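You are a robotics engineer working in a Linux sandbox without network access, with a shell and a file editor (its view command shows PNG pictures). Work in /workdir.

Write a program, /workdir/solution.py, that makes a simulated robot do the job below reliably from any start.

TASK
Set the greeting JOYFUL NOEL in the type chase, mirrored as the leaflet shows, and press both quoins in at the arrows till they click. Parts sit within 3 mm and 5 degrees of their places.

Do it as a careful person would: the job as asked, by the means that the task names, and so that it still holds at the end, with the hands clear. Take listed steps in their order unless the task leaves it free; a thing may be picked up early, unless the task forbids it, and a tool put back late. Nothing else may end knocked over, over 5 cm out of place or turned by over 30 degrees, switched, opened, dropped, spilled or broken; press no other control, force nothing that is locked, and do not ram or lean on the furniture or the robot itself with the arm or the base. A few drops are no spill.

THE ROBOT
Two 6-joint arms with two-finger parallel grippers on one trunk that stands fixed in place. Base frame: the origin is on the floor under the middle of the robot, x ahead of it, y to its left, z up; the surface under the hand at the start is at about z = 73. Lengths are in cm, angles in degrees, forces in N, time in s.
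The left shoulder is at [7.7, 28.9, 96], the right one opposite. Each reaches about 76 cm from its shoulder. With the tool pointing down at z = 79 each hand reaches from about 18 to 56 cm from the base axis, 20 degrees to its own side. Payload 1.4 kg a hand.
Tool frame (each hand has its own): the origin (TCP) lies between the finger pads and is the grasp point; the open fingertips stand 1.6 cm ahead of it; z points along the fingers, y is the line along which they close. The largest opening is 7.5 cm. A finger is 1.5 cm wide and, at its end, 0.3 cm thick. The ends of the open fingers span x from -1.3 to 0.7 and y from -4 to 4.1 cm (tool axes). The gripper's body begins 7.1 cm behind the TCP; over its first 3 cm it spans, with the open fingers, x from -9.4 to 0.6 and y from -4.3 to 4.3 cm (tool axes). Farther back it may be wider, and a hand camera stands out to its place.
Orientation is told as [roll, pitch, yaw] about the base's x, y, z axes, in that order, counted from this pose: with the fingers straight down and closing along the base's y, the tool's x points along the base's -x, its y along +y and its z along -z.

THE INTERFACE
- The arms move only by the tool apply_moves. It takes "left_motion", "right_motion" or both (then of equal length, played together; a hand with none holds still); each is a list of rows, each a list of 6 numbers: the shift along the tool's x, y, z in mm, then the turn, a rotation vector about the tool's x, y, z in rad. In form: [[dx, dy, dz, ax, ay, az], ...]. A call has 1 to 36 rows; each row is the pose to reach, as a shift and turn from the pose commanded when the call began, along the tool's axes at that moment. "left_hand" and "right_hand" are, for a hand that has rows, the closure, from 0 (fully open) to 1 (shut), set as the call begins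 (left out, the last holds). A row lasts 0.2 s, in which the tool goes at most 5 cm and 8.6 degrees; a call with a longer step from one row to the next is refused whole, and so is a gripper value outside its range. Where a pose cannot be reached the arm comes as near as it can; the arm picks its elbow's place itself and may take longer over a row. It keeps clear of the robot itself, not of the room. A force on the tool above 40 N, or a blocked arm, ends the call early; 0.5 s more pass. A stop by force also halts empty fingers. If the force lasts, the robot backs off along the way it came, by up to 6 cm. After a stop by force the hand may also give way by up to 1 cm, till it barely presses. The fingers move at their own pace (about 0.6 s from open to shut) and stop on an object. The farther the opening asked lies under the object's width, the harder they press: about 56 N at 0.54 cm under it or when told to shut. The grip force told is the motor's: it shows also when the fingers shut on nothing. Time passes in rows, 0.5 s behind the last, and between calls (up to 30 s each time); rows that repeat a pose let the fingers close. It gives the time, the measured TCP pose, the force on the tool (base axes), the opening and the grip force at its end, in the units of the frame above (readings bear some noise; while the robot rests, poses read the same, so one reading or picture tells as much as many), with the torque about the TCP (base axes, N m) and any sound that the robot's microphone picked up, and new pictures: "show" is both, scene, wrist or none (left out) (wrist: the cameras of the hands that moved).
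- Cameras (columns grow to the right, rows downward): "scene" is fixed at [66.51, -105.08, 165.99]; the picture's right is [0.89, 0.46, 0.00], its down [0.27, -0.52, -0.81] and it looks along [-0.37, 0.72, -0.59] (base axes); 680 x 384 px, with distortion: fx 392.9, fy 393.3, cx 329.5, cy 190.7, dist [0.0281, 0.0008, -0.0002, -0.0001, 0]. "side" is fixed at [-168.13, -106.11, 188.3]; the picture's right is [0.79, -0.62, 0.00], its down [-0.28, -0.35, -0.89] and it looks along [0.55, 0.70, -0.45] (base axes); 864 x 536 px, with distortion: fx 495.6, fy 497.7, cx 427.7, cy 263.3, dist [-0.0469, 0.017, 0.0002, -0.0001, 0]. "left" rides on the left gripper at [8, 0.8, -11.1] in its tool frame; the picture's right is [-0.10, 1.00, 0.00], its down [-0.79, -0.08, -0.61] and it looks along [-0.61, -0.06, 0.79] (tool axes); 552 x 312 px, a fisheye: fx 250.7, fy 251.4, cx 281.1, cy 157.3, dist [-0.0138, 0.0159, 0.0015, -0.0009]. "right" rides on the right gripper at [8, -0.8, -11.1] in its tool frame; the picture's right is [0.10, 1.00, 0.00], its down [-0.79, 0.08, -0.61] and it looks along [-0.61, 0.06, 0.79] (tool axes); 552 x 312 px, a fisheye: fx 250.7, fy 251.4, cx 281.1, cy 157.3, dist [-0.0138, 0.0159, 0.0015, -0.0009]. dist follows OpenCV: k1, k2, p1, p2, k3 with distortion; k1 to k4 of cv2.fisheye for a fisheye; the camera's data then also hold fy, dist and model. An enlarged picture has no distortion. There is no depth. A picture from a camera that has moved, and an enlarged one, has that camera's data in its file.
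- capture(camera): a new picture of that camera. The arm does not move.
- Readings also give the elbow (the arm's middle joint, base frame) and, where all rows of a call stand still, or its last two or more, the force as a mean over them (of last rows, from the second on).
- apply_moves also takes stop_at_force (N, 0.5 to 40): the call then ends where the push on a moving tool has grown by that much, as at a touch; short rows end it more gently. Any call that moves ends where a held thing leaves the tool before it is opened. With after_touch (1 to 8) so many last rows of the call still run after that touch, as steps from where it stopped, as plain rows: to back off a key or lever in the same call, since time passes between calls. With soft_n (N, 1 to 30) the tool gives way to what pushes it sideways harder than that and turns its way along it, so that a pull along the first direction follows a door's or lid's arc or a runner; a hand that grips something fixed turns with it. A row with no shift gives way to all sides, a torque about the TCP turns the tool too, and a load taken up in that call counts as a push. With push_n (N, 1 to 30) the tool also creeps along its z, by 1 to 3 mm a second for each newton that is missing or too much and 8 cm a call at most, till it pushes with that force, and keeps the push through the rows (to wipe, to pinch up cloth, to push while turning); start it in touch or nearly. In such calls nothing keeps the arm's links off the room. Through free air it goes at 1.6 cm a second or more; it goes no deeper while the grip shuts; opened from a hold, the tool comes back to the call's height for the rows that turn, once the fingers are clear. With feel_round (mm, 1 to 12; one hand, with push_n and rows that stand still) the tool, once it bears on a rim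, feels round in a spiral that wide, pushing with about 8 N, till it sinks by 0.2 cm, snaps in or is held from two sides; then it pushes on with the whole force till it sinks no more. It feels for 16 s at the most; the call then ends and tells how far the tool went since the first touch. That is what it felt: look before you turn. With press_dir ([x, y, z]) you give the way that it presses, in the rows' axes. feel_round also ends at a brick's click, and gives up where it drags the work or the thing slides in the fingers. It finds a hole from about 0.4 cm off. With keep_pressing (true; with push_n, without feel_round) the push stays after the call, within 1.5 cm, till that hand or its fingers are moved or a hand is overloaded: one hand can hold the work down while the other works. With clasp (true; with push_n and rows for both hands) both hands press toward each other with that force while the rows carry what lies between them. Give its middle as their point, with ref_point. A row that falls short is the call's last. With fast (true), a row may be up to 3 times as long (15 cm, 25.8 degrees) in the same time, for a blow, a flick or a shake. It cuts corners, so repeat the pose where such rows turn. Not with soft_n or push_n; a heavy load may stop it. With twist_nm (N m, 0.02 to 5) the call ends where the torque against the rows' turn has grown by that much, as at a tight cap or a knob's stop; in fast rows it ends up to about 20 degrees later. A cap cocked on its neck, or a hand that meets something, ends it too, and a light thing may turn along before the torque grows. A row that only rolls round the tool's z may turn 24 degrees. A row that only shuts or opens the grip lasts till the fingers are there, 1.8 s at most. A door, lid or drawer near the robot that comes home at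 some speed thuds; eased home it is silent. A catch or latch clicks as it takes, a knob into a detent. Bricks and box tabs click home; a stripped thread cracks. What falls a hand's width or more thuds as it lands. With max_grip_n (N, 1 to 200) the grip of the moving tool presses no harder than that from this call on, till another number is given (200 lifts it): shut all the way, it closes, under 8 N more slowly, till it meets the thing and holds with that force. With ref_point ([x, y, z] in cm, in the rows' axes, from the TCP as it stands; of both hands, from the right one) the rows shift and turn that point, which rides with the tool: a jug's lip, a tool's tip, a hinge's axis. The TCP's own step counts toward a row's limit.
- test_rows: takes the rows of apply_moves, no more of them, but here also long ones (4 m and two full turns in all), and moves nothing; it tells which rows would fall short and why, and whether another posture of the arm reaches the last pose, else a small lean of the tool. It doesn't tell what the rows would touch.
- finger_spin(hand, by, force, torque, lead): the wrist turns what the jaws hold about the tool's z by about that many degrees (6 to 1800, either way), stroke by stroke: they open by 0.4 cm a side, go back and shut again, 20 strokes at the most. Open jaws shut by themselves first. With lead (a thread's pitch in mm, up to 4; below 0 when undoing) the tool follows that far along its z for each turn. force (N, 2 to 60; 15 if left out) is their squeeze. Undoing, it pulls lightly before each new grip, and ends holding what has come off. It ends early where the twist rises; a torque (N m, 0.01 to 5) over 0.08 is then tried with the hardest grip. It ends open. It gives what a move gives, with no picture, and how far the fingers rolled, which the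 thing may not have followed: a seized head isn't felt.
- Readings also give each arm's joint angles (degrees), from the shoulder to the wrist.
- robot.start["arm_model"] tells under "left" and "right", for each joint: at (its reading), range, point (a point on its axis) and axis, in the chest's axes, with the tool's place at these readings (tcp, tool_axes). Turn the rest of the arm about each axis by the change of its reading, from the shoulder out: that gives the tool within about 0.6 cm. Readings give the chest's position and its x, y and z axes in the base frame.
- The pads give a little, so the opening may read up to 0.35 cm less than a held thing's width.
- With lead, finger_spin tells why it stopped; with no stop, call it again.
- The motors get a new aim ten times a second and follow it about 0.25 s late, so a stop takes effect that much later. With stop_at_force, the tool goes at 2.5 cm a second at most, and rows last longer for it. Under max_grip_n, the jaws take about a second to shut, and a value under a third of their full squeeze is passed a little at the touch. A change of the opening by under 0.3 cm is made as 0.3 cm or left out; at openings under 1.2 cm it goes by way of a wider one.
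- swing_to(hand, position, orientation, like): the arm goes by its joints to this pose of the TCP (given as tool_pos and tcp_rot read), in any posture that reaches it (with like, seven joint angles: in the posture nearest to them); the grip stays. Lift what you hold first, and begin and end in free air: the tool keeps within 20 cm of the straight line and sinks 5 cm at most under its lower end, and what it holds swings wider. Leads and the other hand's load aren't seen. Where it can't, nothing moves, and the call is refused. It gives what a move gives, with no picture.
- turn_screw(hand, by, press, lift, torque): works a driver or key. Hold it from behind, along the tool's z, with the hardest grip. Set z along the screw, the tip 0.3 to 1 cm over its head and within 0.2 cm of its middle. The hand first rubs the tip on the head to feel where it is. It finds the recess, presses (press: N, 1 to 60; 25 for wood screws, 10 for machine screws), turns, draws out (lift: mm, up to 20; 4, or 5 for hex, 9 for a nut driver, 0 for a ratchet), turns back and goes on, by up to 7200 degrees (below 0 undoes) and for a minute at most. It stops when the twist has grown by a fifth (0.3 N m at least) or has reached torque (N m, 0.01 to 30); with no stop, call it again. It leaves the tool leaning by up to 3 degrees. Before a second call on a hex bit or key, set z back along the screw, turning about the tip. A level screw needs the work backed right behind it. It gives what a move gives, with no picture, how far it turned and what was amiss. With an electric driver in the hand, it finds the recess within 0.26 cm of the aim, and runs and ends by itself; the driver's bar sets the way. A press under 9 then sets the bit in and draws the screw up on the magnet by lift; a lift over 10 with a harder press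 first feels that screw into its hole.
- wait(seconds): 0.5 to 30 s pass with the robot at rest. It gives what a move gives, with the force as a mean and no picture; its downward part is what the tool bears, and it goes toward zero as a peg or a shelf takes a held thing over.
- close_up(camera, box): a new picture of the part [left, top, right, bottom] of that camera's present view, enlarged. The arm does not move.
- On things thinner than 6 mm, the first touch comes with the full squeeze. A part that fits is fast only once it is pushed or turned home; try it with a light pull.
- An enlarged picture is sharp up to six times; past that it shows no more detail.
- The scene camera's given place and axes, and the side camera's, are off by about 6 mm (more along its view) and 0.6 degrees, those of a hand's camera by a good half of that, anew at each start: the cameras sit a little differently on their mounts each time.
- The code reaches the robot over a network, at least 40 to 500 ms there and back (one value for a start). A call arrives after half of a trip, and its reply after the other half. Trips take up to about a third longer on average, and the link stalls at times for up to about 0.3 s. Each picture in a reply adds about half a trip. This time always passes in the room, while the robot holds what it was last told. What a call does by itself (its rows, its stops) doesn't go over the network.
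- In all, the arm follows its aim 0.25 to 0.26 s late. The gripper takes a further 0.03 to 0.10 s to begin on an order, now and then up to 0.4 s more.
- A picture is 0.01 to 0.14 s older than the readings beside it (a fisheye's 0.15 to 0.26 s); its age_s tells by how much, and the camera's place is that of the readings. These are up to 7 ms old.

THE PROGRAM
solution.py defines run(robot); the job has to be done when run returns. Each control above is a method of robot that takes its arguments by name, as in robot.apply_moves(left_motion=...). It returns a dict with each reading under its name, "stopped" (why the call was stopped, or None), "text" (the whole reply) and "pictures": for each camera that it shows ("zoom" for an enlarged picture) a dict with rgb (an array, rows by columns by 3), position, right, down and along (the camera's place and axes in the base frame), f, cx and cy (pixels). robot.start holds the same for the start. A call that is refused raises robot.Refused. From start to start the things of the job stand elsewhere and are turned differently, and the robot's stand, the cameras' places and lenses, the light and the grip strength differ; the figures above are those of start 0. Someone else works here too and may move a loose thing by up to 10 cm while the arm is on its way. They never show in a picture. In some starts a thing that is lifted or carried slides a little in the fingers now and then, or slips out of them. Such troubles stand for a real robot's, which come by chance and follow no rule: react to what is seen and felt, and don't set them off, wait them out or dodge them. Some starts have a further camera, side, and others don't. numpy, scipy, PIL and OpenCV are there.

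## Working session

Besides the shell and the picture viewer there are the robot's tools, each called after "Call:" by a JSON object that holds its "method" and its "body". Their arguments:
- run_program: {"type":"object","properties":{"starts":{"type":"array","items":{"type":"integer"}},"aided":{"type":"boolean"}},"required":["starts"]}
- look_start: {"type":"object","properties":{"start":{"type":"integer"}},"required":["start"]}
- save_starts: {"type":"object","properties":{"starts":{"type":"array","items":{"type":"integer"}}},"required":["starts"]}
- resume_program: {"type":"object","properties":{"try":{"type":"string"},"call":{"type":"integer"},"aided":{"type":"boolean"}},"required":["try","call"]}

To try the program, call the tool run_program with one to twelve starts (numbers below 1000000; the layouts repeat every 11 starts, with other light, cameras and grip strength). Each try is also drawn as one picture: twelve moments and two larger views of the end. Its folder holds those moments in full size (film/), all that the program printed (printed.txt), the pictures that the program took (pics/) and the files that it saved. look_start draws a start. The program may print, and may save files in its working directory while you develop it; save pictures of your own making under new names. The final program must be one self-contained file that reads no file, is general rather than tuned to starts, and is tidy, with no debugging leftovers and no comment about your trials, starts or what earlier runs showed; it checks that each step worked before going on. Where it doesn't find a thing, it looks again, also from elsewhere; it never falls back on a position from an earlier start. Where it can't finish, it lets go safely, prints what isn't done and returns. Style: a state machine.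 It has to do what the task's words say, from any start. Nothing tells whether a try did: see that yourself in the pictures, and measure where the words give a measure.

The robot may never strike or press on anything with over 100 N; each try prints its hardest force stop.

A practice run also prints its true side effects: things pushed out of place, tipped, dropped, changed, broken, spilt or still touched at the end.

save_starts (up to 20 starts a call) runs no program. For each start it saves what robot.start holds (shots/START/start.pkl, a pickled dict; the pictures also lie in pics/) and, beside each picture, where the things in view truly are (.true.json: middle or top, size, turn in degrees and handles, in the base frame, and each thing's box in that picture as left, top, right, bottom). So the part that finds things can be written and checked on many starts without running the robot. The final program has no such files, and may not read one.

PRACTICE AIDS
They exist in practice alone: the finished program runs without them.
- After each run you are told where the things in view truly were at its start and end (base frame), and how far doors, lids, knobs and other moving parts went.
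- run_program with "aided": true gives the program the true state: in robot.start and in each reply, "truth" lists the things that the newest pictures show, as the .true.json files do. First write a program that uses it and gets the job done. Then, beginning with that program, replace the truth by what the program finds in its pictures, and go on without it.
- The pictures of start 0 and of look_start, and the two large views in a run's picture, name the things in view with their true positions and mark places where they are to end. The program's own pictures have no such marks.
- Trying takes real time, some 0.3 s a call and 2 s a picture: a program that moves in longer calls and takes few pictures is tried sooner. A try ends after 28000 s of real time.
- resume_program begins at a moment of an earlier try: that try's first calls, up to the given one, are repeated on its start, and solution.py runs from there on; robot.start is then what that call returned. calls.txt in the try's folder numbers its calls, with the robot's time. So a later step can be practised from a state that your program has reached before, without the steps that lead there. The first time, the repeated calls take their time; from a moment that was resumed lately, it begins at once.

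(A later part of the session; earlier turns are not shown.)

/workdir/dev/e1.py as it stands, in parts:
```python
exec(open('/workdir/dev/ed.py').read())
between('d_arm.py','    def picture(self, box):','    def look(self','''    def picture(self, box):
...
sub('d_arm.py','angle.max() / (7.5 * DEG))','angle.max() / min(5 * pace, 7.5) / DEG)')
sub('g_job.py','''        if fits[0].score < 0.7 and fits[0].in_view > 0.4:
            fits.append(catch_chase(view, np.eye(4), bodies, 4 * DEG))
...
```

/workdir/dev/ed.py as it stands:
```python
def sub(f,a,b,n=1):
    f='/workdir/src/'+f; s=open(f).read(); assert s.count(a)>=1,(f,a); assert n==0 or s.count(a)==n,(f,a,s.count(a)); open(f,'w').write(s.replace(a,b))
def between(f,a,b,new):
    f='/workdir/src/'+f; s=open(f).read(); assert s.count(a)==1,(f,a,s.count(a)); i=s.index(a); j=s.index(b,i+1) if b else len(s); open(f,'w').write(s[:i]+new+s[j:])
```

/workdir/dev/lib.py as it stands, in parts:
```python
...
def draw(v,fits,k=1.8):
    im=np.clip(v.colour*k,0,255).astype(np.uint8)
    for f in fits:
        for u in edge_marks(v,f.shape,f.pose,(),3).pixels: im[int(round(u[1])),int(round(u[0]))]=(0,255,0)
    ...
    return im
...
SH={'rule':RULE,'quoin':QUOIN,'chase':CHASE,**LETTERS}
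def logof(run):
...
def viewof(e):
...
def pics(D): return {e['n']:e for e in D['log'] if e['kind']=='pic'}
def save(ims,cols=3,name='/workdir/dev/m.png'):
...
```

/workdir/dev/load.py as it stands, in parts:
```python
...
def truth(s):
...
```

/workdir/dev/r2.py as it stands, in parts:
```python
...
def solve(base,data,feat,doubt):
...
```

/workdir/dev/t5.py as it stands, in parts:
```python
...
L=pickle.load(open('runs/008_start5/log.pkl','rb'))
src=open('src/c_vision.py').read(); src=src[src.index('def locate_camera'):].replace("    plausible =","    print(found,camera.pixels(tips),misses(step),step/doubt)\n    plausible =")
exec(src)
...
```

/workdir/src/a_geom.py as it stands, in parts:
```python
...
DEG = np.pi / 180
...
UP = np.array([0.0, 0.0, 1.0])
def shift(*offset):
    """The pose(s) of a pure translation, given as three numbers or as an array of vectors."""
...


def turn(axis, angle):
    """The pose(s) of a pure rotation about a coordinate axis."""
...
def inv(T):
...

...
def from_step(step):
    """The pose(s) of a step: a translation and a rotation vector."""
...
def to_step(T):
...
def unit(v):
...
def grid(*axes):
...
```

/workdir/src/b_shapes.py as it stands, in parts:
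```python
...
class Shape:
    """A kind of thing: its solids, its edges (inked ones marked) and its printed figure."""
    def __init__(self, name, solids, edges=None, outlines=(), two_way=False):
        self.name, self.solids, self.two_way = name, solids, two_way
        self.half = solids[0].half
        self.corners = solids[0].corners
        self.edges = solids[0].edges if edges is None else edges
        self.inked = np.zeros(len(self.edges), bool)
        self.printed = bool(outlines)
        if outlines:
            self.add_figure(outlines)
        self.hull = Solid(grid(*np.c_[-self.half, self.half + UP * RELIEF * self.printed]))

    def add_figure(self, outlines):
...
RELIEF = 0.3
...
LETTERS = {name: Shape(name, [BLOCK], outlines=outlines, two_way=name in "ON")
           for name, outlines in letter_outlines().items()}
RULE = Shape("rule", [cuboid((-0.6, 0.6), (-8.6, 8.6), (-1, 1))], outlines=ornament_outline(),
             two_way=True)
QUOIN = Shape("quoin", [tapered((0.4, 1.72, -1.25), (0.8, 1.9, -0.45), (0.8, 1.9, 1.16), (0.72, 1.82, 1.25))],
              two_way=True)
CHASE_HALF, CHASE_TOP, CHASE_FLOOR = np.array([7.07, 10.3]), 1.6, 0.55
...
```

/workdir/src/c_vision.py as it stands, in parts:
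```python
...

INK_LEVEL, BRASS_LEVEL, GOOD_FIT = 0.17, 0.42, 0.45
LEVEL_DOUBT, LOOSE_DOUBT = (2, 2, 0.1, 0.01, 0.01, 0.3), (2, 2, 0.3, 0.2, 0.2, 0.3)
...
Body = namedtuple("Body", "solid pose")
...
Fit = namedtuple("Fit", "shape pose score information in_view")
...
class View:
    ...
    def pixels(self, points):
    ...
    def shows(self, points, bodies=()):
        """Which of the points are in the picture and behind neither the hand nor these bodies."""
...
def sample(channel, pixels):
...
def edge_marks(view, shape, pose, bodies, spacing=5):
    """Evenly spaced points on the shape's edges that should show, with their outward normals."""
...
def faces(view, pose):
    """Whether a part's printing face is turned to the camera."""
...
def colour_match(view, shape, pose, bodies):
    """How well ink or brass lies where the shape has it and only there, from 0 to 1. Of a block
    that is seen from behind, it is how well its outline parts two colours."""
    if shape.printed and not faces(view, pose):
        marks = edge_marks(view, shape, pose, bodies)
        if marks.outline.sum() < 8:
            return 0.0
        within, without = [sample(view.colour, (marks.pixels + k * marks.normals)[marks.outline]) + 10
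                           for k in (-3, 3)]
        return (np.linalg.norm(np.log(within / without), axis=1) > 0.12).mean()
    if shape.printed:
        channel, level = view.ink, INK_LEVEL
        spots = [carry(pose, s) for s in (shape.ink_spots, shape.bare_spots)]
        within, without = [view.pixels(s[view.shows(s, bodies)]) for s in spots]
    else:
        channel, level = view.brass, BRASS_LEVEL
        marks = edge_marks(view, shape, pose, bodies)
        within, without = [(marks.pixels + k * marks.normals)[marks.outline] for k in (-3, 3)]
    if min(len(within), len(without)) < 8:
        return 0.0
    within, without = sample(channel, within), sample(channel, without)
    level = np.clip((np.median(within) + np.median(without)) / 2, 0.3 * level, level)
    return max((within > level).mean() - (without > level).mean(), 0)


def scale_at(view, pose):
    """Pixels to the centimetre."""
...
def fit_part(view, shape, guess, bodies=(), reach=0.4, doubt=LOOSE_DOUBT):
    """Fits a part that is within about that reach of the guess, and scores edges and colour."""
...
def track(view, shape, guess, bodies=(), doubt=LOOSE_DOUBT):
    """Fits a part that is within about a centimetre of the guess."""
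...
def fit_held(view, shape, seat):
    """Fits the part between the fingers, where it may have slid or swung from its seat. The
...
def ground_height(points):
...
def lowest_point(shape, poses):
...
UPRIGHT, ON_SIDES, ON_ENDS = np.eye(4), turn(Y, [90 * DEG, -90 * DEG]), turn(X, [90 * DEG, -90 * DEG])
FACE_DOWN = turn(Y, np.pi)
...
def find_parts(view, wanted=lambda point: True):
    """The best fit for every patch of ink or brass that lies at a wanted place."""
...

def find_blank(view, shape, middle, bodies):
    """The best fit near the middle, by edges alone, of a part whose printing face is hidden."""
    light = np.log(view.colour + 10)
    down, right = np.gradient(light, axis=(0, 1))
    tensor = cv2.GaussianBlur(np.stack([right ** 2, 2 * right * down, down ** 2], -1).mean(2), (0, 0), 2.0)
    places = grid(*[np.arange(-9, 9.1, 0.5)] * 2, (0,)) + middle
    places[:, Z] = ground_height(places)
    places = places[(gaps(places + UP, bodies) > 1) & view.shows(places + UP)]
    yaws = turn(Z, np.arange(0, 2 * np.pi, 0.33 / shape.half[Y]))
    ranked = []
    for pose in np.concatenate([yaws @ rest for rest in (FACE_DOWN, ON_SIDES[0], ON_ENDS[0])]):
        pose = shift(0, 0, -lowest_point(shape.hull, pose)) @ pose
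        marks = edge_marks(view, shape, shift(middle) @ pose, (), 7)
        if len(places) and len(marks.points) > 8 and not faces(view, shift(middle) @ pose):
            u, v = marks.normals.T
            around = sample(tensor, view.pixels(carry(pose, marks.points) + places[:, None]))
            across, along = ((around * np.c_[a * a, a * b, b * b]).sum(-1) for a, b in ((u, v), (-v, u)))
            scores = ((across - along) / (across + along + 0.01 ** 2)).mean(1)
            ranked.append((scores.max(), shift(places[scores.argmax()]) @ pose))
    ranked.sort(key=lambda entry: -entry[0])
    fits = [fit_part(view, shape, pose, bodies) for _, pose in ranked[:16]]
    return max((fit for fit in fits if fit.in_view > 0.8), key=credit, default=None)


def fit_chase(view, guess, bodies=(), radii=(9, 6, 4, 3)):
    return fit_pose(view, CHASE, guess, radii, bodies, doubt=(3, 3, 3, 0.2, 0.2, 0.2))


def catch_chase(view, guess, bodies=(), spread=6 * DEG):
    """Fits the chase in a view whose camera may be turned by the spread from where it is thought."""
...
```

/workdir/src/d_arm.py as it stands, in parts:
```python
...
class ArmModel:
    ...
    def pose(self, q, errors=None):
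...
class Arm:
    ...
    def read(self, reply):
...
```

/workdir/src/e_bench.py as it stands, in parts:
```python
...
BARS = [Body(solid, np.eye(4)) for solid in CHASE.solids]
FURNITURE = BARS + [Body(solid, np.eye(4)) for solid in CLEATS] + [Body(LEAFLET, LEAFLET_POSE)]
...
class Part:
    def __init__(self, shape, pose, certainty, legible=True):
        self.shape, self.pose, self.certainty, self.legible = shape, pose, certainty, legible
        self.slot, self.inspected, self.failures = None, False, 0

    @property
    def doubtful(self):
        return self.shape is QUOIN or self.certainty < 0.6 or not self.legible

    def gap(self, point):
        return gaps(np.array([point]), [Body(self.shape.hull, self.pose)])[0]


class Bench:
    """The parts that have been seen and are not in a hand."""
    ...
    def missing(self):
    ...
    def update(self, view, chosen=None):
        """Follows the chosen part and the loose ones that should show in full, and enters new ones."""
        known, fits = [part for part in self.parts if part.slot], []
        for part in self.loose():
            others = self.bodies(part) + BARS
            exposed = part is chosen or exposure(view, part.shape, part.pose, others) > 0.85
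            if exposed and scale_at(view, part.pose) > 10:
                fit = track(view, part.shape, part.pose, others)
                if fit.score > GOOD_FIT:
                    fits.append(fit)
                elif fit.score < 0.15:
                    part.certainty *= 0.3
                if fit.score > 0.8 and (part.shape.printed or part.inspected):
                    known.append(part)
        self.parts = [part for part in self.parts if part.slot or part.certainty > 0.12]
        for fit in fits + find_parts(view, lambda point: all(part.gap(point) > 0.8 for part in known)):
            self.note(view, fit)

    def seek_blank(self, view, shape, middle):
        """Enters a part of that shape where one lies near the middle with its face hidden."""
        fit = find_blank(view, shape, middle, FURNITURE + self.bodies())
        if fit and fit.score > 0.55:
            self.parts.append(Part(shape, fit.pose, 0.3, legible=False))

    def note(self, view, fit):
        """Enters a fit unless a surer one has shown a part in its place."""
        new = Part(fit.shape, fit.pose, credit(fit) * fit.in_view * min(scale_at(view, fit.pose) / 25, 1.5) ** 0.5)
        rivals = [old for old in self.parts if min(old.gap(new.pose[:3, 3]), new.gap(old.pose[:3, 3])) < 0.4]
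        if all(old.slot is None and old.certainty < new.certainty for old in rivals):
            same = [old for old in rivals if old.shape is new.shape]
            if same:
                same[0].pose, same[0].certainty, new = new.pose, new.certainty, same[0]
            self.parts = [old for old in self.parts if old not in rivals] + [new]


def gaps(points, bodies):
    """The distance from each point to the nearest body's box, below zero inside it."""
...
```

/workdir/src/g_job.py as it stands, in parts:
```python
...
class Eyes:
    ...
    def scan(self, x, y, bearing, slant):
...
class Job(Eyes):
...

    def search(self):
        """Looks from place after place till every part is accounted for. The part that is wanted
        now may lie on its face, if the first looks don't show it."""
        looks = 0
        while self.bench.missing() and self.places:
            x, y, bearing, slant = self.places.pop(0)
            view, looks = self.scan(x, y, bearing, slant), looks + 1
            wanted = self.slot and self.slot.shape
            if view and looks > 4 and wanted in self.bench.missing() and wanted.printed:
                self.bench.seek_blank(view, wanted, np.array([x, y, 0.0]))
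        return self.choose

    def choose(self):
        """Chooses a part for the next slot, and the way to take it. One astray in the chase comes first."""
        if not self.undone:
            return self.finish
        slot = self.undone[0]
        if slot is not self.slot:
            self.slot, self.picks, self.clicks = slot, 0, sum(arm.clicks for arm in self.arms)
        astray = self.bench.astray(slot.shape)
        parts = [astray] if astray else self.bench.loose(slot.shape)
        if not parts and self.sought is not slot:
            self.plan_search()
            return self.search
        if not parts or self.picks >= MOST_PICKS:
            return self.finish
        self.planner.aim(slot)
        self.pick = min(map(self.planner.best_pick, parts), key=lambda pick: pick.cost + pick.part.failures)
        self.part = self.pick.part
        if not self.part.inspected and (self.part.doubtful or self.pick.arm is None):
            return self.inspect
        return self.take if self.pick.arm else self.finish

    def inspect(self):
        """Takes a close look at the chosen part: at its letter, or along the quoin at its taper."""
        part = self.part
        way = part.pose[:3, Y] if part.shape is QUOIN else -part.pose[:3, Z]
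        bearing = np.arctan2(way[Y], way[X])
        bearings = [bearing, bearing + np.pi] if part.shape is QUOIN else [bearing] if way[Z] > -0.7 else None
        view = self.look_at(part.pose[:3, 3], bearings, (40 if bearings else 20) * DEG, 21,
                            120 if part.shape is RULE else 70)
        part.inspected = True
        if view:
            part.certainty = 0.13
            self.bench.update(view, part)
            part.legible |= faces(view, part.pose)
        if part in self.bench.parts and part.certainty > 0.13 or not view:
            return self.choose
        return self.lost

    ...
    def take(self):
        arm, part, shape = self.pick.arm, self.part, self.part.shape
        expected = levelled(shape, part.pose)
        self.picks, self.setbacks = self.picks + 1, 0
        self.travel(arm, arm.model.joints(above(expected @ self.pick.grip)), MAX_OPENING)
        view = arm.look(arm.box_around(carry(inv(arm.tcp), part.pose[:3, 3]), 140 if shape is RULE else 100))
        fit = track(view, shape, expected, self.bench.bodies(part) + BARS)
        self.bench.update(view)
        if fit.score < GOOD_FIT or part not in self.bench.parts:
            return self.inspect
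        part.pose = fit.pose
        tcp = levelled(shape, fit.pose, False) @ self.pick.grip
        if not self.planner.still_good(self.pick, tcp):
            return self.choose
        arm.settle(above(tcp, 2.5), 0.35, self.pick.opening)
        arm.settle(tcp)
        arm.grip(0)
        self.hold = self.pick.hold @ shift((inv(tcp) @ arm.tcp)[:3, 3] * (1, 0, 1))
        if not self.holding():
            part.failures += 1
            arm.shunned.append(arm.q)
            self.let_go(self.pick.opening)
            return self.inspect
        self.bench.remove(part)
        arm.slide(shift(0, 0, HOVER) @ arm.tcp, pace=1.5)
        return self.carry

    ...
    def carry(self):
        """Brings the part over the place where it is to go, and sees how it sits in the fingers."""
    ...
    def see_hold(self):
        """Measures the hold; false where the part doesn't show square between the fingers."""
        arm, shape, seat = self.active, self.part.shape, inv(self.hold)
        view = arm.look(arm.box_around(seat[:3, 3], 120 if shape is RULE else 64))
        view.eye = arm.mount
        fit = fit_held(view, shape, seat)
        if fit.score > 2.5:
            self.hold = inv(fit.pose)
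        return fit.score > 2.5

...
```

```bash
cd /workdir; cat > dev/fb.py <<'E'
# fb.py RUN:n,n:x,y ... : find_blank for the rule on logged pictures
exec(open('/workdir/dev/lib.py').read())
def describe(pose):
    a=pose[:3,Y]; return '(%.1f,%.1f,%.1f axis yaw%.0f slope%.0f face %s)'%(*pose[:3,3],np.degrees(np.arctan2(a[1],a[0]))%180,np.degrees(np.arcsin(a[2]))*np.sign(a[1]),pose[:3,Z].round(1))
ims=[]
for a in sys.argv[1:]:
    r,ns,xy=a.split(':'); P=pics(logof(r)); mid=np.array([*eval(xy),0.])
    for n in ns.split(','):
        e=P[int(n)]; v=viewof(e); t=time.time()
        bodies=[Body(SH[p[0]].hull,p[1]) for p in e['parts'] if p[0]!='rule']
        f=find_blank(v,RULE,mid,FURNITURE+bodies); t=time.time()-t
        g=[x for x in find_parts(v) if x.shape is RULE]
        print(r[9:],n,'%.0fs'%t,f and '%.2f v%.2f %s'%(f.score,f.in_view,describe(f.pose)),'| ink:',[ '%.2f %s'%(x.score,describe(x.pose)) for x in g],flush=True)
        ims.append(cv2.resize(draw(v,[f] if f else [],110/v.grey.mean()),(340,292),interpolation=cv2.INTER_AREA))
save(ims,4)
E
python dev/fb.py 038_start242009:68,69,70,71,72,74:2,6 038_start286000:93,94,95,96,97,98,99:3,6.5; nproc
```

```text
242009 68 3s 0.95 v0.96 (4.5,12.5,0.3 axis yaw165 slope-3 face [0.3 1.  0. ]) | ink: []
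242009 69 2s 0.98 v0.82 (4.4,12.5,0.6 axis yaw166 slope-1 face [ 0.2  1.  -0. ]) | ink: []
242009 70 3s 0.79 v0.93 (4.5,12.8,1.0 axis yaw166 slope2 face [-0.2 -1.   0.1]) | ink: []
242009 71 4s 0.94 v0.86 (4.9,12.5,0.6 axis yaw167 slope-1 face [-0.2 -1.  -0.1]) | ink: []
242009 72 2s 0.44 v0.83 (10.2,0.0,1.3 axis yaw86 slope-2 face [ 0.2 -0.  -1. ]) | ink: []
242009 74 3s 0.84 v0.92 (4.6,12.7,1.0 axis yaw165 slope2 face [-0.3 -1.   0.1]) | ink: []
286000 93 3s 0.55 v1.00 (7.8,12.2,1.3 axis yaw109 slope-7 face [-0.  -0.1 -1. ]) | ink: []
286000 94 3s 0.91 v1.00 (7.2,13.4,2.0 axis yaw108 slope-7 face [-0.5 -0.3 -0.8]) | ink: []
286000 95 3s 0.77 v0.98 (8.5,9.7,0.5 axis yaw111 slope-2 face [0.9 0.4 0.2]) | ink: []
286000 96 4s 0.59 v1.00 (7.9,11.9,1.0 axis yaw113 slope16 face [0.9 0.3 0.1]) | ink: []
286000 97 3s 0.89 v1.00 (8.4,13.0,1.5 axis yaw114 slope-3 face [-0.4 -0.2 -0.9]) | ink: []
286000 98 3s 0.55 v1.00 (7.9,12.1,1.3 axis yaw110 slope-6 face [-0.  -0.1 -1. ]) | ink: []
286000 99 3s 0.47 v1.00 (8.1,13.0,0.8 axis yaw111 slope-5 face [0.9 0.4 0. ]) | ink: []
2
```

```bash
cd /workdir; cat > /tmp/t.py <<'E'
exec(open('/workdir/dev/lib.py').read())
P=pics(logof('038_start286000')); last=None
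for n in range(92,210):
    s=' '.join('%s(%.0f,%.0f,%.1f)%.2f'%(p[0],*p[1][:3,3],p[2]) for p in P[n]['parts'] if not p[3] and p[0] in('O','rule','L'))
    if s!=last: print(n,s)
    last=s
E
python /tmp/t.py | head -30; grep -h -B3 "INTERRUPTED stopped" runs/038_start{275007,286000}/trace.txt | cut -c1-220
```

```text
92 rule(2,31,0.8)0.66 L(11,24,1.2)0.59 O(11,8,1.0)0.70
93 L(11,24,1.2)0.59 O(11,8,1.0)0.70
94 L(11,24,1.2)0.59 O(11,8,1.0)0.21
95 L(11,24,1.2)0.59
98 L(11,24,1.2)0.59 rule(9,13,1.3)0.30
110 rule(9,13,1.3)0.30 L(11,24,1.1)0.77
136 L(11,24,1.1)0.77 O(11,8,1.0)0.40
CARRY t2543 #215 
   held #216 quoin s7.8 [ 1.03  0.24  0.54  0.03  0.25 -0.01]
PUT_DOWN t2548 #216 quoin(-21.50,4.00,-0.10|-45 t90) (-21.5,3.9,-0.1 y45 p45 r0) cost 2.7
   INTERRUPTED stopped in row 6 (right hand): the held thing left the tool; the commanded pose is now the measured one open 0.0 (-21.5,4.0,1.0 y45 p45 r0) [ 58.  41. 113. -17.   6.   9.] right joints allow a turn about t
--
TAKE t462 #58 Y(3.77,-3.92,1.57|90 t177) right 5.4 (3.7,-4.0,2.0 y78 p52 r-2) open 7.2 SKEW
   track #59 Y s0.73 v0.98 [-2.83 -3.57  5.34 -1.21 -0.25 -1.66]
   grip 0.00 -> 3.76 55.8
   INTERRUPTED stopped in row 6 (right hand): the held thing left the tool; the commanded pose is now the measured one open 0.0 (4.0,-4.4,7.1 y76 p49 r-2) [  9.  53.  73.  27. -44. -59.] right joints allow a turn about t
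```

```bash
cd /workdir; cat > /tmp/e.py <<'E'
exec(open('/workdir/dev/ed.py').read())
sub('c_vision.py','''def fit_chase(view, guess''','''def fit_views(views, shape, pose, bodies):
    """Fits a part to several views at once; the score is the mean over those that show it."""
    for reach in (0.8, 0.5, 0.3):
        fits = [fit_part(view, shape, pose, bodies, reach) for view in views]
        weights = [fit.score * fit.information for fit in fits]
        pull = sum(weight @ to_step(inv(pose) @ fit.pose) for weight, fit in zip(weights, fits))
        pose = pose @ from_step(np.linalg.solve(sum(weights) + 100 * np.eye(6), pull))
    fits = [fit_part(view, shape, pose, bodies, 0.25, (0.1,) * 3 + (0.002,) * 3) for view in views]
    shown = np.array([fit.in_view for fit in fits]) + 1e-6
    return Fit(shape, pose, np.average([fit.score for fit in fits], weights=shown), sum(weights), shown.max())


def fit_chase(view, guess''')
E
python /tmp/e.py; cat > dev/fb2.py <<'E'
# fb2.py RUN:first:x,y ... : multi-view blank search for the rule on logged pictures
exec(open('/workdir/dev/lib.py').read())
def describe(pose):
    a=pose[:3,Y]; return '(%.1f,%.1f,%.1f yaw%.0f slope%.0f face %s)'%(*pose[:3,3],np.degrees(np.arctan2(a[1],a[0]))%180,np.degrees(np.arcsin(a[2]))*np.sign(a[1]),pose[:3,Z].round(1))
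for a in sys.argv[1:]:
    r,n0,xy=a.split(':'); P=pics(logof(r)); mid=np.array([*eval(xy),0.]); V=[viewof(P[int(n0)+k]) for k in range(6)]
    for k in range(6):
        bodies=FURNITURE+[Body(SH[p[0]].hull,p[1]) for p in P[int(n0)+k]['parts'] if p[0]!='rule']
        f=find_blank(V[k],RULE,mid,bodies); t=time.time()
        if not f: continue
        F=[fit_views(V,RULE,f.pose@turn(Y,a*DEG),bodies) for a in (0,90,180,270)]; b=max(F,key=lambda f:f.score)
        print(r[9:],k,'%.2f'%f.score,' '.join('%.2f'%x.score for x in F),describe(b.pose),'%.0fs'%(time.time()-t),flush=True)
E
python dev/fb2.py 038_start242009:68:2,6 038_start286000:93:3,6.5
```

```text
242009 0 0.95 0.69 0.43 0.20 0.00 (4.7,12.5,0.3 yaw167 slope-0 face [0.2 1.  0.1]) 2s
242009 1 0.98 0.69 0.54 0.25 0.00 (4.6,12.5,0.4 yaw167 slope0 face [0.2 1.  0. ]) 2s
242009 2 0.79 0.25 0.40 0.29 0.00 (4.4,12.4,0.9 yaw167 slope0 face [-0.1 -0.2 -1. ]) 2s
242009 3 0.94 0.25 0.45 0.70 0.00 (4.7,12.5,0.3 yaw167 slope-0 face [0.2 1.  0.1]) 2s
242009 4 0.44 0.08 0.00 0.07 0.09 (10.1,0.2,1.4 yaw80 slope-6 face [ 0.9 -0.1  0.4]) 2s
242009 5 0.96 0.69 0.43 0.20 0.00 (4.7,12.5,0.3 yaw167 slope0 face [0.2 1.  0.1]) 2s
286000 0 0.55 0.40 0.13 0.16 0.38 (7.3,12.5,2.2 yaw110 slope-6 face [-0.2 -0.2 -1. ]) 2s
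286000 1 0.91 0.43 0.00 0.27 0.37 (7.4,12.4,2.0 yaw110 slope-6 face [-0.7 -0.3 -0.6]) 1s
286000 2 0.77 0.18 0.12 0.18 0.00 (8.6,9.5,0.6 yaw110 slope-6 face [0.9 0.4 0.3]) 2s
286000 3 0.59 0.17 0.14 0.13 0.00 (7.7,11.8,1.1 yaw114 slope11 face [0.9 0.4 0.2]) 1s
286000 4 0.89 0.21 0.27 0.01 0.00 (7.7,12.3,2.0 yaw117 slope-1 face [ 0.9  0.5 -0.1]) 2s
286000 5 0.55 0.38 0.12 0.16 0.36 (7.3,12.5,2.3 yaw110 slope-6 face [-0.2 -0.2 -1. ]) 2s
```

```bash
cd /workdir; cat > /tmp/t.py <<'E'
exec(open('/workdir/dev/lib.py').read())
ims=[]
for r,ns,c in (('038_start242009',(68,69,70,71),(4.5,12.3,.6)),('038_start286000',(93,94,96,97),(7.3,12.4,1.9))):
    P=pics(logof(r))
    for n in ns:
        v=viewof(P[n]); im=np.clip(cv2.imdecode(P[n]['png'],1)*(110/v.grey.mean()),0,255).astype(np.uint8); u=v.pixels(np.array(c)); s=int(10*scale_at(v,shift(c)))
        im=cv2.copyMakeBorder(im,300,300,300,300,cv2.BORDER_CONSTANT); x,y=int(u[0])+300,int(u[1])+300
        im=cv2.resize(im[y-s:y+s,x-s:x+s],(340,340),interpolation=cv2.INTER_CUBIC); cv2.putText(im,str(n),(3,14),0,.5,(0,255,255),1); ims.append(im)
save(ims,4)
E
python /tmp/t.py
```

```text
(no output)
```

View /workdir/dev/m.png

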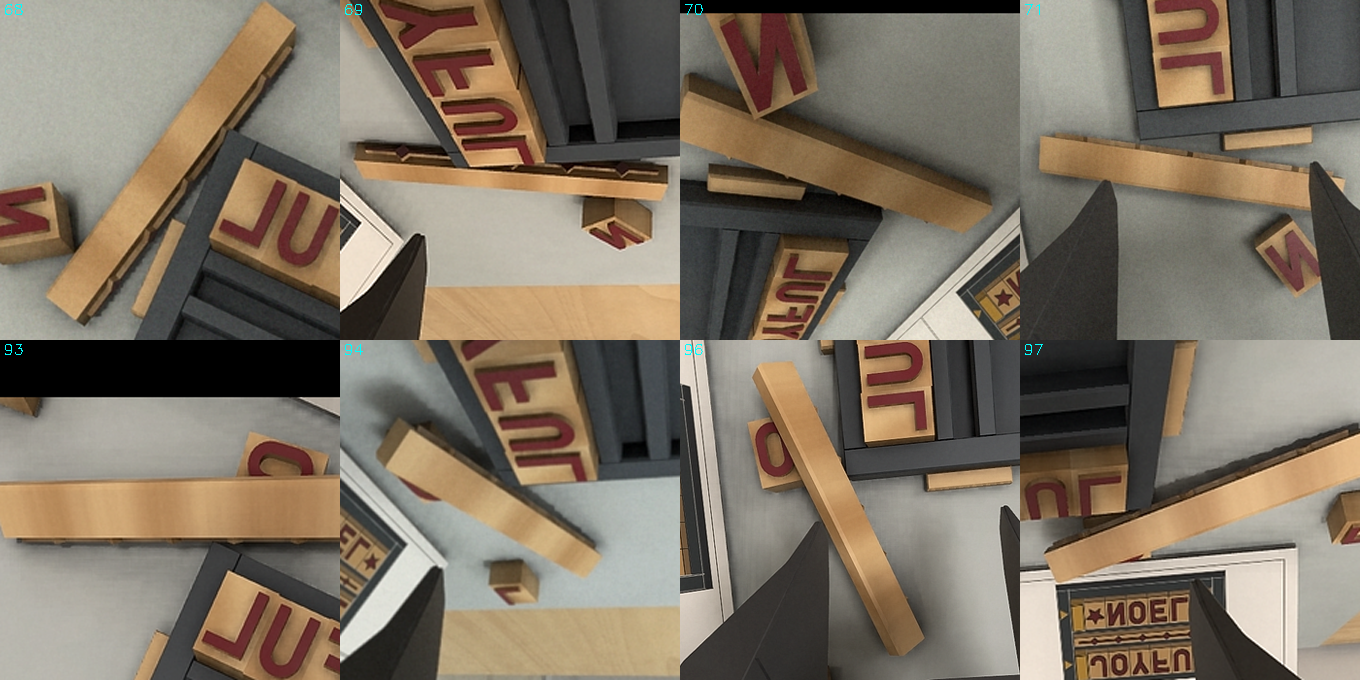

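```bash
cd /workdir; cat > /tmp/e.py <<'E'
exec(open('/workdir/dev/ed.py').read())
sub('b_shapes.py','''        if outlines:
            self.add_figure(outlines)
''','''        self.plain = Shape(name, solids) if outlines else self
        if outlines:
            self.add_figure(outlines)
''')
sub('c_vision.py','''    """How well ink or brass lies where the shape has it and only there, from 0 to 1. Of a block
    that is seen from behind, it is how well its outline parts two colours."""
    if shape.printed and not faces(view, pose):
''','''    """How well ink or brass lies where the shape has it and only there, from 0 to 1. Where
    neither is to be seen, it is how well the outline parts two colours."""
    if shape is not QUOIN and not (shape.printed and faces(view, pose)):
''')
E
python /tmp/e.py; cat > dev/fb2.py <<'E'
# fb2.py RUN:first:x,y ... : multi-view blank search for the rule on logged pictures
exec(open('/workdir/dev/lib.py').read())
def describe(pose):
    a=pose[:3,Y]; return '(%.1f,%.1f,%.1f yaw%.0f slope%.0f face %s)'%(*pose[:3,3],np.degrees(np.arctan2(a[1],a[0]))%180,np.degrees(np.arcsin(a[2]))*np.sign(a[1]),pose[:3,Z].round(1))
for a in sys.argv[1:]:
    r,n0,xy=a.split(':'); P=pics(logof(r)); mid=np.array([*eval(xy),0.]); V=[viewof(P[int(n0)+k]) for k in range(6)]
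    for k in range(6):
        bodies=FURNITURE+[Body(SH[p[0]].hull,p[1]) for p in P[int(n0)+k]['parts'] if p[0]!='rule']
        f=find_blank(V[k],RULE.plain,mid,bodies); t=time.time()
        if not f: continue
        F=[fit_views(V,RULE.plain,f.pose@turn(Y,a*DEG),bodies) for a in (0,45,90,135)]; b=max(F,key=lambda f:f.score)
        print(r[9:],k,'%.2f'%f.score,' '.join('%.2f'%x.score for x in F),describe(b.pose),'%.0fs'%(time.time()-t),flush=True)
E
python dev/fb2.py 038_start242009:68:2,6 038_start286000:93:3,6.5
```

```text
242009 0 0.95 0.82 0.52 0.43 0.39 (4.6,12.5,0.5 yaw167 slope0 face [-0.2 -1.  -0. ]) 2s
242009 1 0.98 0.81 0.54 0.54 0.58 (4.6,12.5,0.5 yaw167 slope0 face [0.2 1.  0. ]) 2s
242009 2 0.79 0.58 0.79 0.40 0.53 (4.6,12.5,0.6 yaw167 slope0 face [-0.2 -1.  -0. ]) 2s
242009 3 0.94 0.82 0.62 0.45 0.58 (4.6,12.5,0.5 yaw167 slope0 face [0.2 1.  0. ]) 2s
242009 4 0.89 0.83 0.51 0.40 0.49 (4.6,12.5,0.5 yaw167 slope0 face [0.2 1.  0. ]) 1s
242009 5 0.96 0.82 0.58 0.43 0.36 (4.6,12.5,0.5 yaw167 slope0 face [-0.2 -1.  -0. ]) 2s
286000 0 0.64 0.40 0.29 0.25 0.74 (7.4,12.4,1.9 yaw110 slope-6 face [0.7 0.3 0.6]) 2s
286000 1 0.81 0.64 0.48 0.48 0.73 (7.4,12.5,1.9 yaw110 slope-6 face [0.7 0.3 0.6]) 2s
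286000 2 0.77 0.17 0.27 0.12 0.17 (8.4,10.3,0.2 yaw110 slope-6 face [ 0.7  0.2 -0.7]) 2s
286000 3 0.60 0.21 0.19 0.15 0.19 (7.7,12.6,0.2 yaw110 slope1 face [0.8 0.3 0.4]) 1s
286000 4 0.84 0.33 0.24 0.32 0.07 (8.0,12.8,1.7 yaw113 slope-4 face [-0.5 -0.3 -0.8]) 2s
286000 5 0.63 0.40 0.72 0.63 0.31 (7.4,12.4,2.0 yaw110 slope-6 face [-0.7 -0.3 -0.6]) 2s
```

```bash
cd /workdir; cat > /tmp/t.py <<'E'
exec(open('/workdir/dev/lib.py').read())
rows=[]
for run in sorted(glob.glob('runs/03[478]_*')):
    P=pics(logof(run)); out={'left':[[],[],[]],'right':[[],[],[]]}
    for n in list(P)[26:70:2]:
        e=P[n]; v=viewof(e); w=(v.colour[...,0]+10)/(v.colour[...,2]+10); B=[Body(SH[p[0]].hull,p[1]) for p in e['parts']]
        def add(k,pts,b):
            pts=pts[v.shows(pts,b)]
            if len(pts)>3: out[e['arm']][k].append(np.median(sample(w,v.pixels(pts))))
        add(0,grid((-6.3,-1.2,1.2,6.3),np.arange(-8,8),(1.62,)),B)
        s=grid(np.arange(-12,12,2),np.arange(-30,30,2),(0.,)); add(1,s[gaps(s,B+FURNITURE)>2],B+FURNITURE)
        for p in e['parts']:
            if p[0] in LETTERS and p[2]>.6 and not p[3]:
                for side in grid((1,-1),(0,),(0,)).tolist()+grid((0,),(1,-1),(0,)).tolist():
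                    side=np.array(side); c=carry(p[1],side*(1.33,1.93,0))
                    if (unit(v.eye[:3,3]-c)@(p[1][:3,:3]@side))>.4: add(2,c+np.random.randn(5,3)*(0,0,.1),[])
    for a,o in out.items():
        if all(o): rows.append([np.max(o[0]),np.max(o[1]),*np.quantile(o[2],[.05,.5])])
rows=np.array(rows); print('chase max, slab max, wood 5%, wood median'); print(np.quantile(rows,[0,.1,.5,.9,1],axis=0).round(2))
E
python /tmp/t.py
```

```text
chase max, slab max, wood 5%, wood median
[[0.85 0.94 1.05 1.45]
 [0.95 1.   1.36 1.63]
 [1.04 1.08 1.66 1.78]
 [1.13 1.14 1.8  1.91]
 [1.21 1.81 1.83 1.99]]
```

```bash
cd /workdir; cat > /tmp/e.py <<'E'
exec(open('/workdir/dev/ed.py').read())
between('c_vision.py','def find_blank(','def fit_views(','''def find_blank(view, shape, middle, bodies):
    """The best fit near the middle, by the edges of bare wood alone, of a part that lies on the
    ground or on the bodies."""
    light = np.log(view.colour + 10)
    down, right = np.gradient(light, axis=(0, 1))
    tensor = cv2.GaussianBlur(np.stack([right ** 2, 2 * right * down, down ** 2], -1).mean(2), (0, 0), 2.0)
    tensor *= cv2.dilate(np.uint8(light[..., 0] - light[..., 2] > WOOD_LEVEL), np.ones((11, 11)))[..., None]
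    places = grid(*[np.arange(-9, 9.1, 0.5)] * 2, (0,)) + middle
    places[:, Z] = ground_height(places)
    for height in (CHASE_TOP, CHASE_FLOOR + 2 * shape.half[Z] + RELIEF):
        places[gaps(places + UP, bodies) < 0.9, Z] = height
    places = places[view.shows(places + UP)]
    yaws = turn(Z, np.arange(0, np.pi, 0.33 / shape.half[Y]))
    ranked = []
    for pose in np.concatenate([yaws @ rest for rest in (FACE_DOWN, ON_SIDES[0], ON_ENDS[0])]):
        pose = shift(0, 0, -lowest_point(shape, pose)) @ pose
        marks = edge_marks(view, shape, shift(middle) @ pose, (), 7)
        if len(places) and len(marks.points) > 8:
            u, v = marks.normals.T
            around = sample(tensor, view.pixels(carry(pose, marks.points) + places[:, None]))
            across, along = ((around * np.c_[a * a, a * b, b * b]).sum(-1) for a, b in ((u, v), (-v, u)))
            scores = ((across - along) / (across + along + 0.01 ** 2)).mean(1)
            ranked.append((scores.max(), shift(places[scores.argmax()]) @ pose))
    ranked.sort(key=lambda entry: -entry[0])
    fits = [fit_part(view, shape, pose, bodies) for _, pose in ranked[:16]]
    return max((fit for fit in fits if fit.in_view > 0.6), key=credit, default=None)


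''')
sub('c_vision.py','INK_LEVEL, BRASS_LEVEL, GOOD_FIT = 0.17, 0.42, 0.45','INK_LEVEL, BRASS_LEVEL, WOOD_LEVEL, GOOD_FIT = 0.17, 0.42, 0.27, 0.45')
sub('e_bench.py','''    def gap(self, point):''','''    @property
    def looks(self):
        """The shape to fit to pictures: a plain one as long as the printing face hasn't been seen."""
        return self.shape if self.legible else self.shape.plain

    def gap(self, point):''')
sub('e_bench.py','''                elif fit.score < 0.15:
''','''                elif fit.score < 0.15 and part.legible:
''')
between('e_bench.py','    def seek_blank(','    def note(','''    def seek_blank(self, views, shape, middle):
        """Enters a part of that shape where one lies near the middle with its face hidden or in
        shadow, and takes that face to be on the side that the views show less."""
        bodies = FURNITURE + self.bodies()
        guesses = [find_blank(view, shape.plain, middle, bodies) for view in views]
        fits = [fit_views(views, shape.plain, guess.pose @ turn(Y, roll * DEG), bodies)
                for guess in guesses if guess and guess.score > GOOD_FIT for roll in (0, 45, 90, 135)]
        fit = max(fits, key=credit, default=None)
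        if fit and fit.score > 0.55 and all(part.gap(fit.pose[:3, 3]) > 0.2 for part in self.parts):
            shown = sum(view.eye[:3, 3] - fit.pose[:3, 3] for view in views) @ fit.pose[:3, Z] > 0
            self.parts.append(Part(shape, fit.pose @ FACE_DOWN if shown else fit.pose, 0.3, legible=False))

    def turn_over(self, view, part):
        """Takes the face of a part to be on its far side, since the near one shows no ink."""
        fit = track(view, part.looks, part.pose, self.bodies(part) + BARS)
        if fit.score > GOOD_FIT:
            part.pose, part.certainty = fit.pose @ FACE_DOWN, 0.3

''')
sub('e_bench.py','''        rivals = [old for old in self.parts if min(old.gap(new.pose[:3, 3]), new.gap(old.pose[:3, 3])) < 0.4]
        if all(old.slot is None and old.certainty < new.certainty for old in rivals):
            same = [old for old in rivals if old.shape is new.shape]
            if same:
                same[0].pose, same[0].certainty, new = new.pose, new.certainty, same[0]
''','''        rivals = [old for old in self.parts if min(old.gap(new.pose[:3, 3]), new.gap(old.pose[:3, 3])) < 0.4]
        if all(old.slot is None and (old.certainty < new.certainty or not old.legible) for old in rivals):
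            same = [old for old in rivals if old.shape is new.shape]
            if same:
                same[0].pose, same[0].certainty, new = new.pose, new.certainty, same[0]
                new.legible |= faces(view, new.pose)
''')
between('g_job.py','    def search(self):','    def choose(self):','''    def search(self):
        """Looks from place after place till all the parts are accounted for, later those of the
        kind that is wanted. One that the first looks don't show may lie with its face hidden."""
        wanted, views = self.slot and self.slot.shape, []
        while self.places and any(wanted in (shape, None) for shape in self.bench.missing()):
            x, y, bearing, slant = self.places.pop(0)
            view = self.scan(x, y, bearing, slant)
            views += [view] if view else []
            if view and len(views) > 4 and wanted in self.bench.missing() and wanted.printed:
                self.bench.seek_blank(views[-5:], wanted, np.array([x, y, 0.0]))
        return self.choose

''')
sub('g_job.py','''            part.legible |= faces(view, part.pose)
''','''            if not part.legible and faces(view, part.pose):
                self.bench.turn_over(view, part)
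''')
sub('g_job.py','fit = track(view, shape, expected, self.bench.bodies(part) + BARS)','fit = track(view, part.looks, expected, self.bench.bodies(part) + BARS)')
sub('g_job.py','fit = fit_held(view, shape, seat)','fit = fit_held(view, self.part.looks, seat)')
E
python /tmp/e.py; cat > dev/fb2.py <<'E'
# fb2.py RUN:first:x,y[:shape] ... : multi-view blank search on logged pictures
exec(open('/workdir/dev/lib.py').read())
def describe(pose):
    a=pose[:3,Y]; return '(%.1f,%.1f,%.1f yaw%.0f slope%.0f face %s)'%(*pose[:3,3],np.degrees(np.arctan2(a[1],a[0]))%180,np.degrees(np.arcsin(a[2]))*np.sign(a[1]),pose[:3,Z].round(1))
_fv=fit_views; SC=[]
def fit_views(*a):
    f=_fv(*a); SC.append(f); return f
for a in sys.argv[1:]:
    r,n0,xy,*s=a.split(':'); name=s[0] if s else 'rule'; P=pics(logof(r)); mid=np.array([*eval(xy),0.]); V=[viewof(P[int(n0)+k]) for k in range(5)]
    b=Bench(); b.parts=[Part(SH[p[0]],p[1],p[2]) for p in P[int(n0)+4]['parts']]; n=len(b.parts); t=time.time(); SC.clear()
    b.seek_blank(V,SH[name],mid); SC.sort(key=lambda f:-f.score)
    print(a,'%.0fs'%(time.time()-t),[describe(p.pose) for p in b.parts[n:]],' '.join('%.2f'%f.score for f in SC[:8]),flush=True)
E
grep -h -A1 "^LOST" runs/033_start1101/trace.txt; python dev/fb2.py 038_start242009:68:2,6 038_start286000:93:3,6.5
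```

```text
LOST t266 #4 U(-24.64,-22.23,3.74|90 t180) 0.60
SEARCH t266 #4 ['U']
--
LOST t562 #27 F(-20.26,25.94,3.74|-180 t180) 0.60
SEARCH t562 #27 ['F']
--
LOST t617 #35 F(-22.06,28.08,1.42|2 t171) 0.04
SEARCH t617 #35 ['F']
038_start242009:68:2,6 27s ['(4.6,12.5,0.5 yaw167 slope0 face [0.2 1.  0. ])'] 0.81 0.81 0.81 0.79 0.63 0.61 0.59 0.58
038_start286000:93:3,6.5 27s ['(7.4,12.4,2.0 yaw110 slope-6 face [0.7 0.3 0.6])'] 0.69 0.54 0.47 0.47 0.39 0.38 0.38 0.36
```

```bash
cd /workdir; cat > /tmp/e.py <<'E'
exec(open('/workdir/dev/ed.py').read())
sub('e_bench.py','''            shown = sum(view.eye[:3, 3] - fit.pose[:3, 3] for view in views) @ fit.pose[:3, Z] > 0
            self.parts.append(Part(shape, fit.pose @ FACE_DOWN if shown else fit.pose, 0.3, legible=False))
''','''            facing = [unit(carry(inv(fit.pose), view.eye[:3, 3]))[Z] for view in views]
            pose = fit.pose @ FACE_DOWN if max(facing) > -min(facing) else fit.pose
            self.parts.append(Part(shape, pose, 0.3, legible=False))
''')
E
python /tmp/e.py; grep -A3 "^LOST" runs/038_start286000/trace.txt | grep -v "^   " | cut -c1-100 | head -24;  grep -A2 "^LOST" runs/038_start275007/trace.txt | grep -v "^   \|^--" | cut -c1-100 | sed -n 13,30p; python dev/fb2.py 038_start286000:93:3,6.5 033_start1101:5:-24.6,-22.2:U 033_start1101:28:-20.3,25.9:F 033_start1101:36:-22,28:F 038_start286000:47:3.7,-4:Y
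```

```text
LOST t288 #39 Y(0.36,5.91,8.94|-66 t3) 0.72
SEARCH t288 #39 ['Y']
INSPECT t294 #40 Y(-0.81,9.60,1.21|-47 t17) 0.32
LOST t302 #41 Y(-0.81,9.60,1.21|-47 t17) 0.13
SEARCH t302 #41 []
TAKE t302 #41 Y(-1.60,9.58,2.81|-50 t1) right 1.5 (-2.0,9.2,2.4 y40 p36 r-0) open 6.0
--
LOST t340 #46 Y(3.66,-1.43,1.55|-90 t0) 0.04
SEARCH t340 #46 ['Y']
INSPECT t383 #51 Y(3.64,-3.99,1.88|89 t179) 0.30
--
LOST t483 #59 Y(3.90,-4.39,9.55|76 t178) 0.70
SEARCH t483 #59 ['Y']
INSPECT t526 #64 Y(3.75,-3.28,2.23|86 t169) 0.30
--
LOST t607 #70 Y(-21.48,-11.92,0.40|90 t90) 0.04
SEARCH t607 #70 []
TAKE t607 #70 Y(-21.50,-11.70,0.54|-90 t90) right 2.9 (-21.5,-11.6,0.2 y90 p50 r0) open 6.0
--
LOST t751 #81 J(-10.82,4.17,7.54|-23 t1) 1.03
SEARCH t751 #81 ['J']
TAKE t755 #82 J(-5.23,9.36,2.40|-8 t1) right 1.4 (-5.3,8.7,2.1 y82 p21 r-1) open 4.8
--
LOST t902 #92 rule(3.00,6.49,9.16|14 t3) 0.66
LOST t815 #77 O(3.05,-5.85,11.44|-119 t86) 0.95
SEARCH t815 #77 ['O']
INSPECT t851 #80 O(3.80,-6.96,2.18|-111 t87) 0.54
LOST t1231 #107 J(3.66,-6.61,1.55|-90 t0) 0.04
SEARCH t1231 #107 ['J']
INSPECT t1331 #118 J(4.02,-7.50,1.91|-138 t175) 0.30
LOST t1345 #119 J(4.02,-7.50,1.91|-138 t175) 0.13
SEARCH t1345 #119 ['J']
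INSPECT t1408 #126 J(4.66,-7.51,2.14|19 t82) 0.30
LOST t1420 #127 J(4.66,-7.51,2.14|19 t82) 0.13
SEARCH t1420 #127 ['J']
INSPECT t1474 #133 J(4.20,-6.99,1.97|63 t169) 0.30
LOST t1528 #135 J(-21.85,12.14,7.54|-90 t94) 0.73
SEARCH t1528 #135 ['J']
INSPECT t1644 #151 J(-25.24,-6.36,0.91|129 t175) 0.30
LOST t1696 #153 J(-21.63,9.30,6.95|-119 t109) 0.90
SEARCH t1696 #153 ['J']
INSPECT t1735 #158 J(-21.58,6.45,0.43|-177 t178) 0.30
038_start286000:93:3,6.5 25s ['(7.4,12.4,2.0 yaw110 slope-6 face [-0.7 -0.3 -0.6])'] 0.69 0.54 0.47 0.47 0.39 0.38 0.38 0.36
033_start1101:5:-24.6,-22.2:U 8s ['(-26.3,-19.9,0.6 yaw1 slope-0 face [-0.  0. -1.])'] 0.70 0.70 0.69 0.68 0.55 0.52 0.46 0.45
033_start1101:28:-20.3,25.9:F 9s ['(-22.0,28.1,0.5 yaw92 slope1 face [ 0.  0. -1.])'] 0.60 0.60 0.59 0.59 0.58 0.44 0.43 0.41
033_start1101:36:-22,28:F 9s ['(-22.9,29.8,0.5 yaw112 slope-0 face [-0. -0. -1.])'] 0.66 0.66 0.66 0.66 0.65 0.44 0.43 0.42
038_start286000:47:3.7,-4:Y 9s ['(3.7,-3.9,1.9 yaw179 slope-0 face [ 0. -0. -1.])'] 0.68 0.68 0.67 0.67 0.62 0.55 0.51 0.49
```

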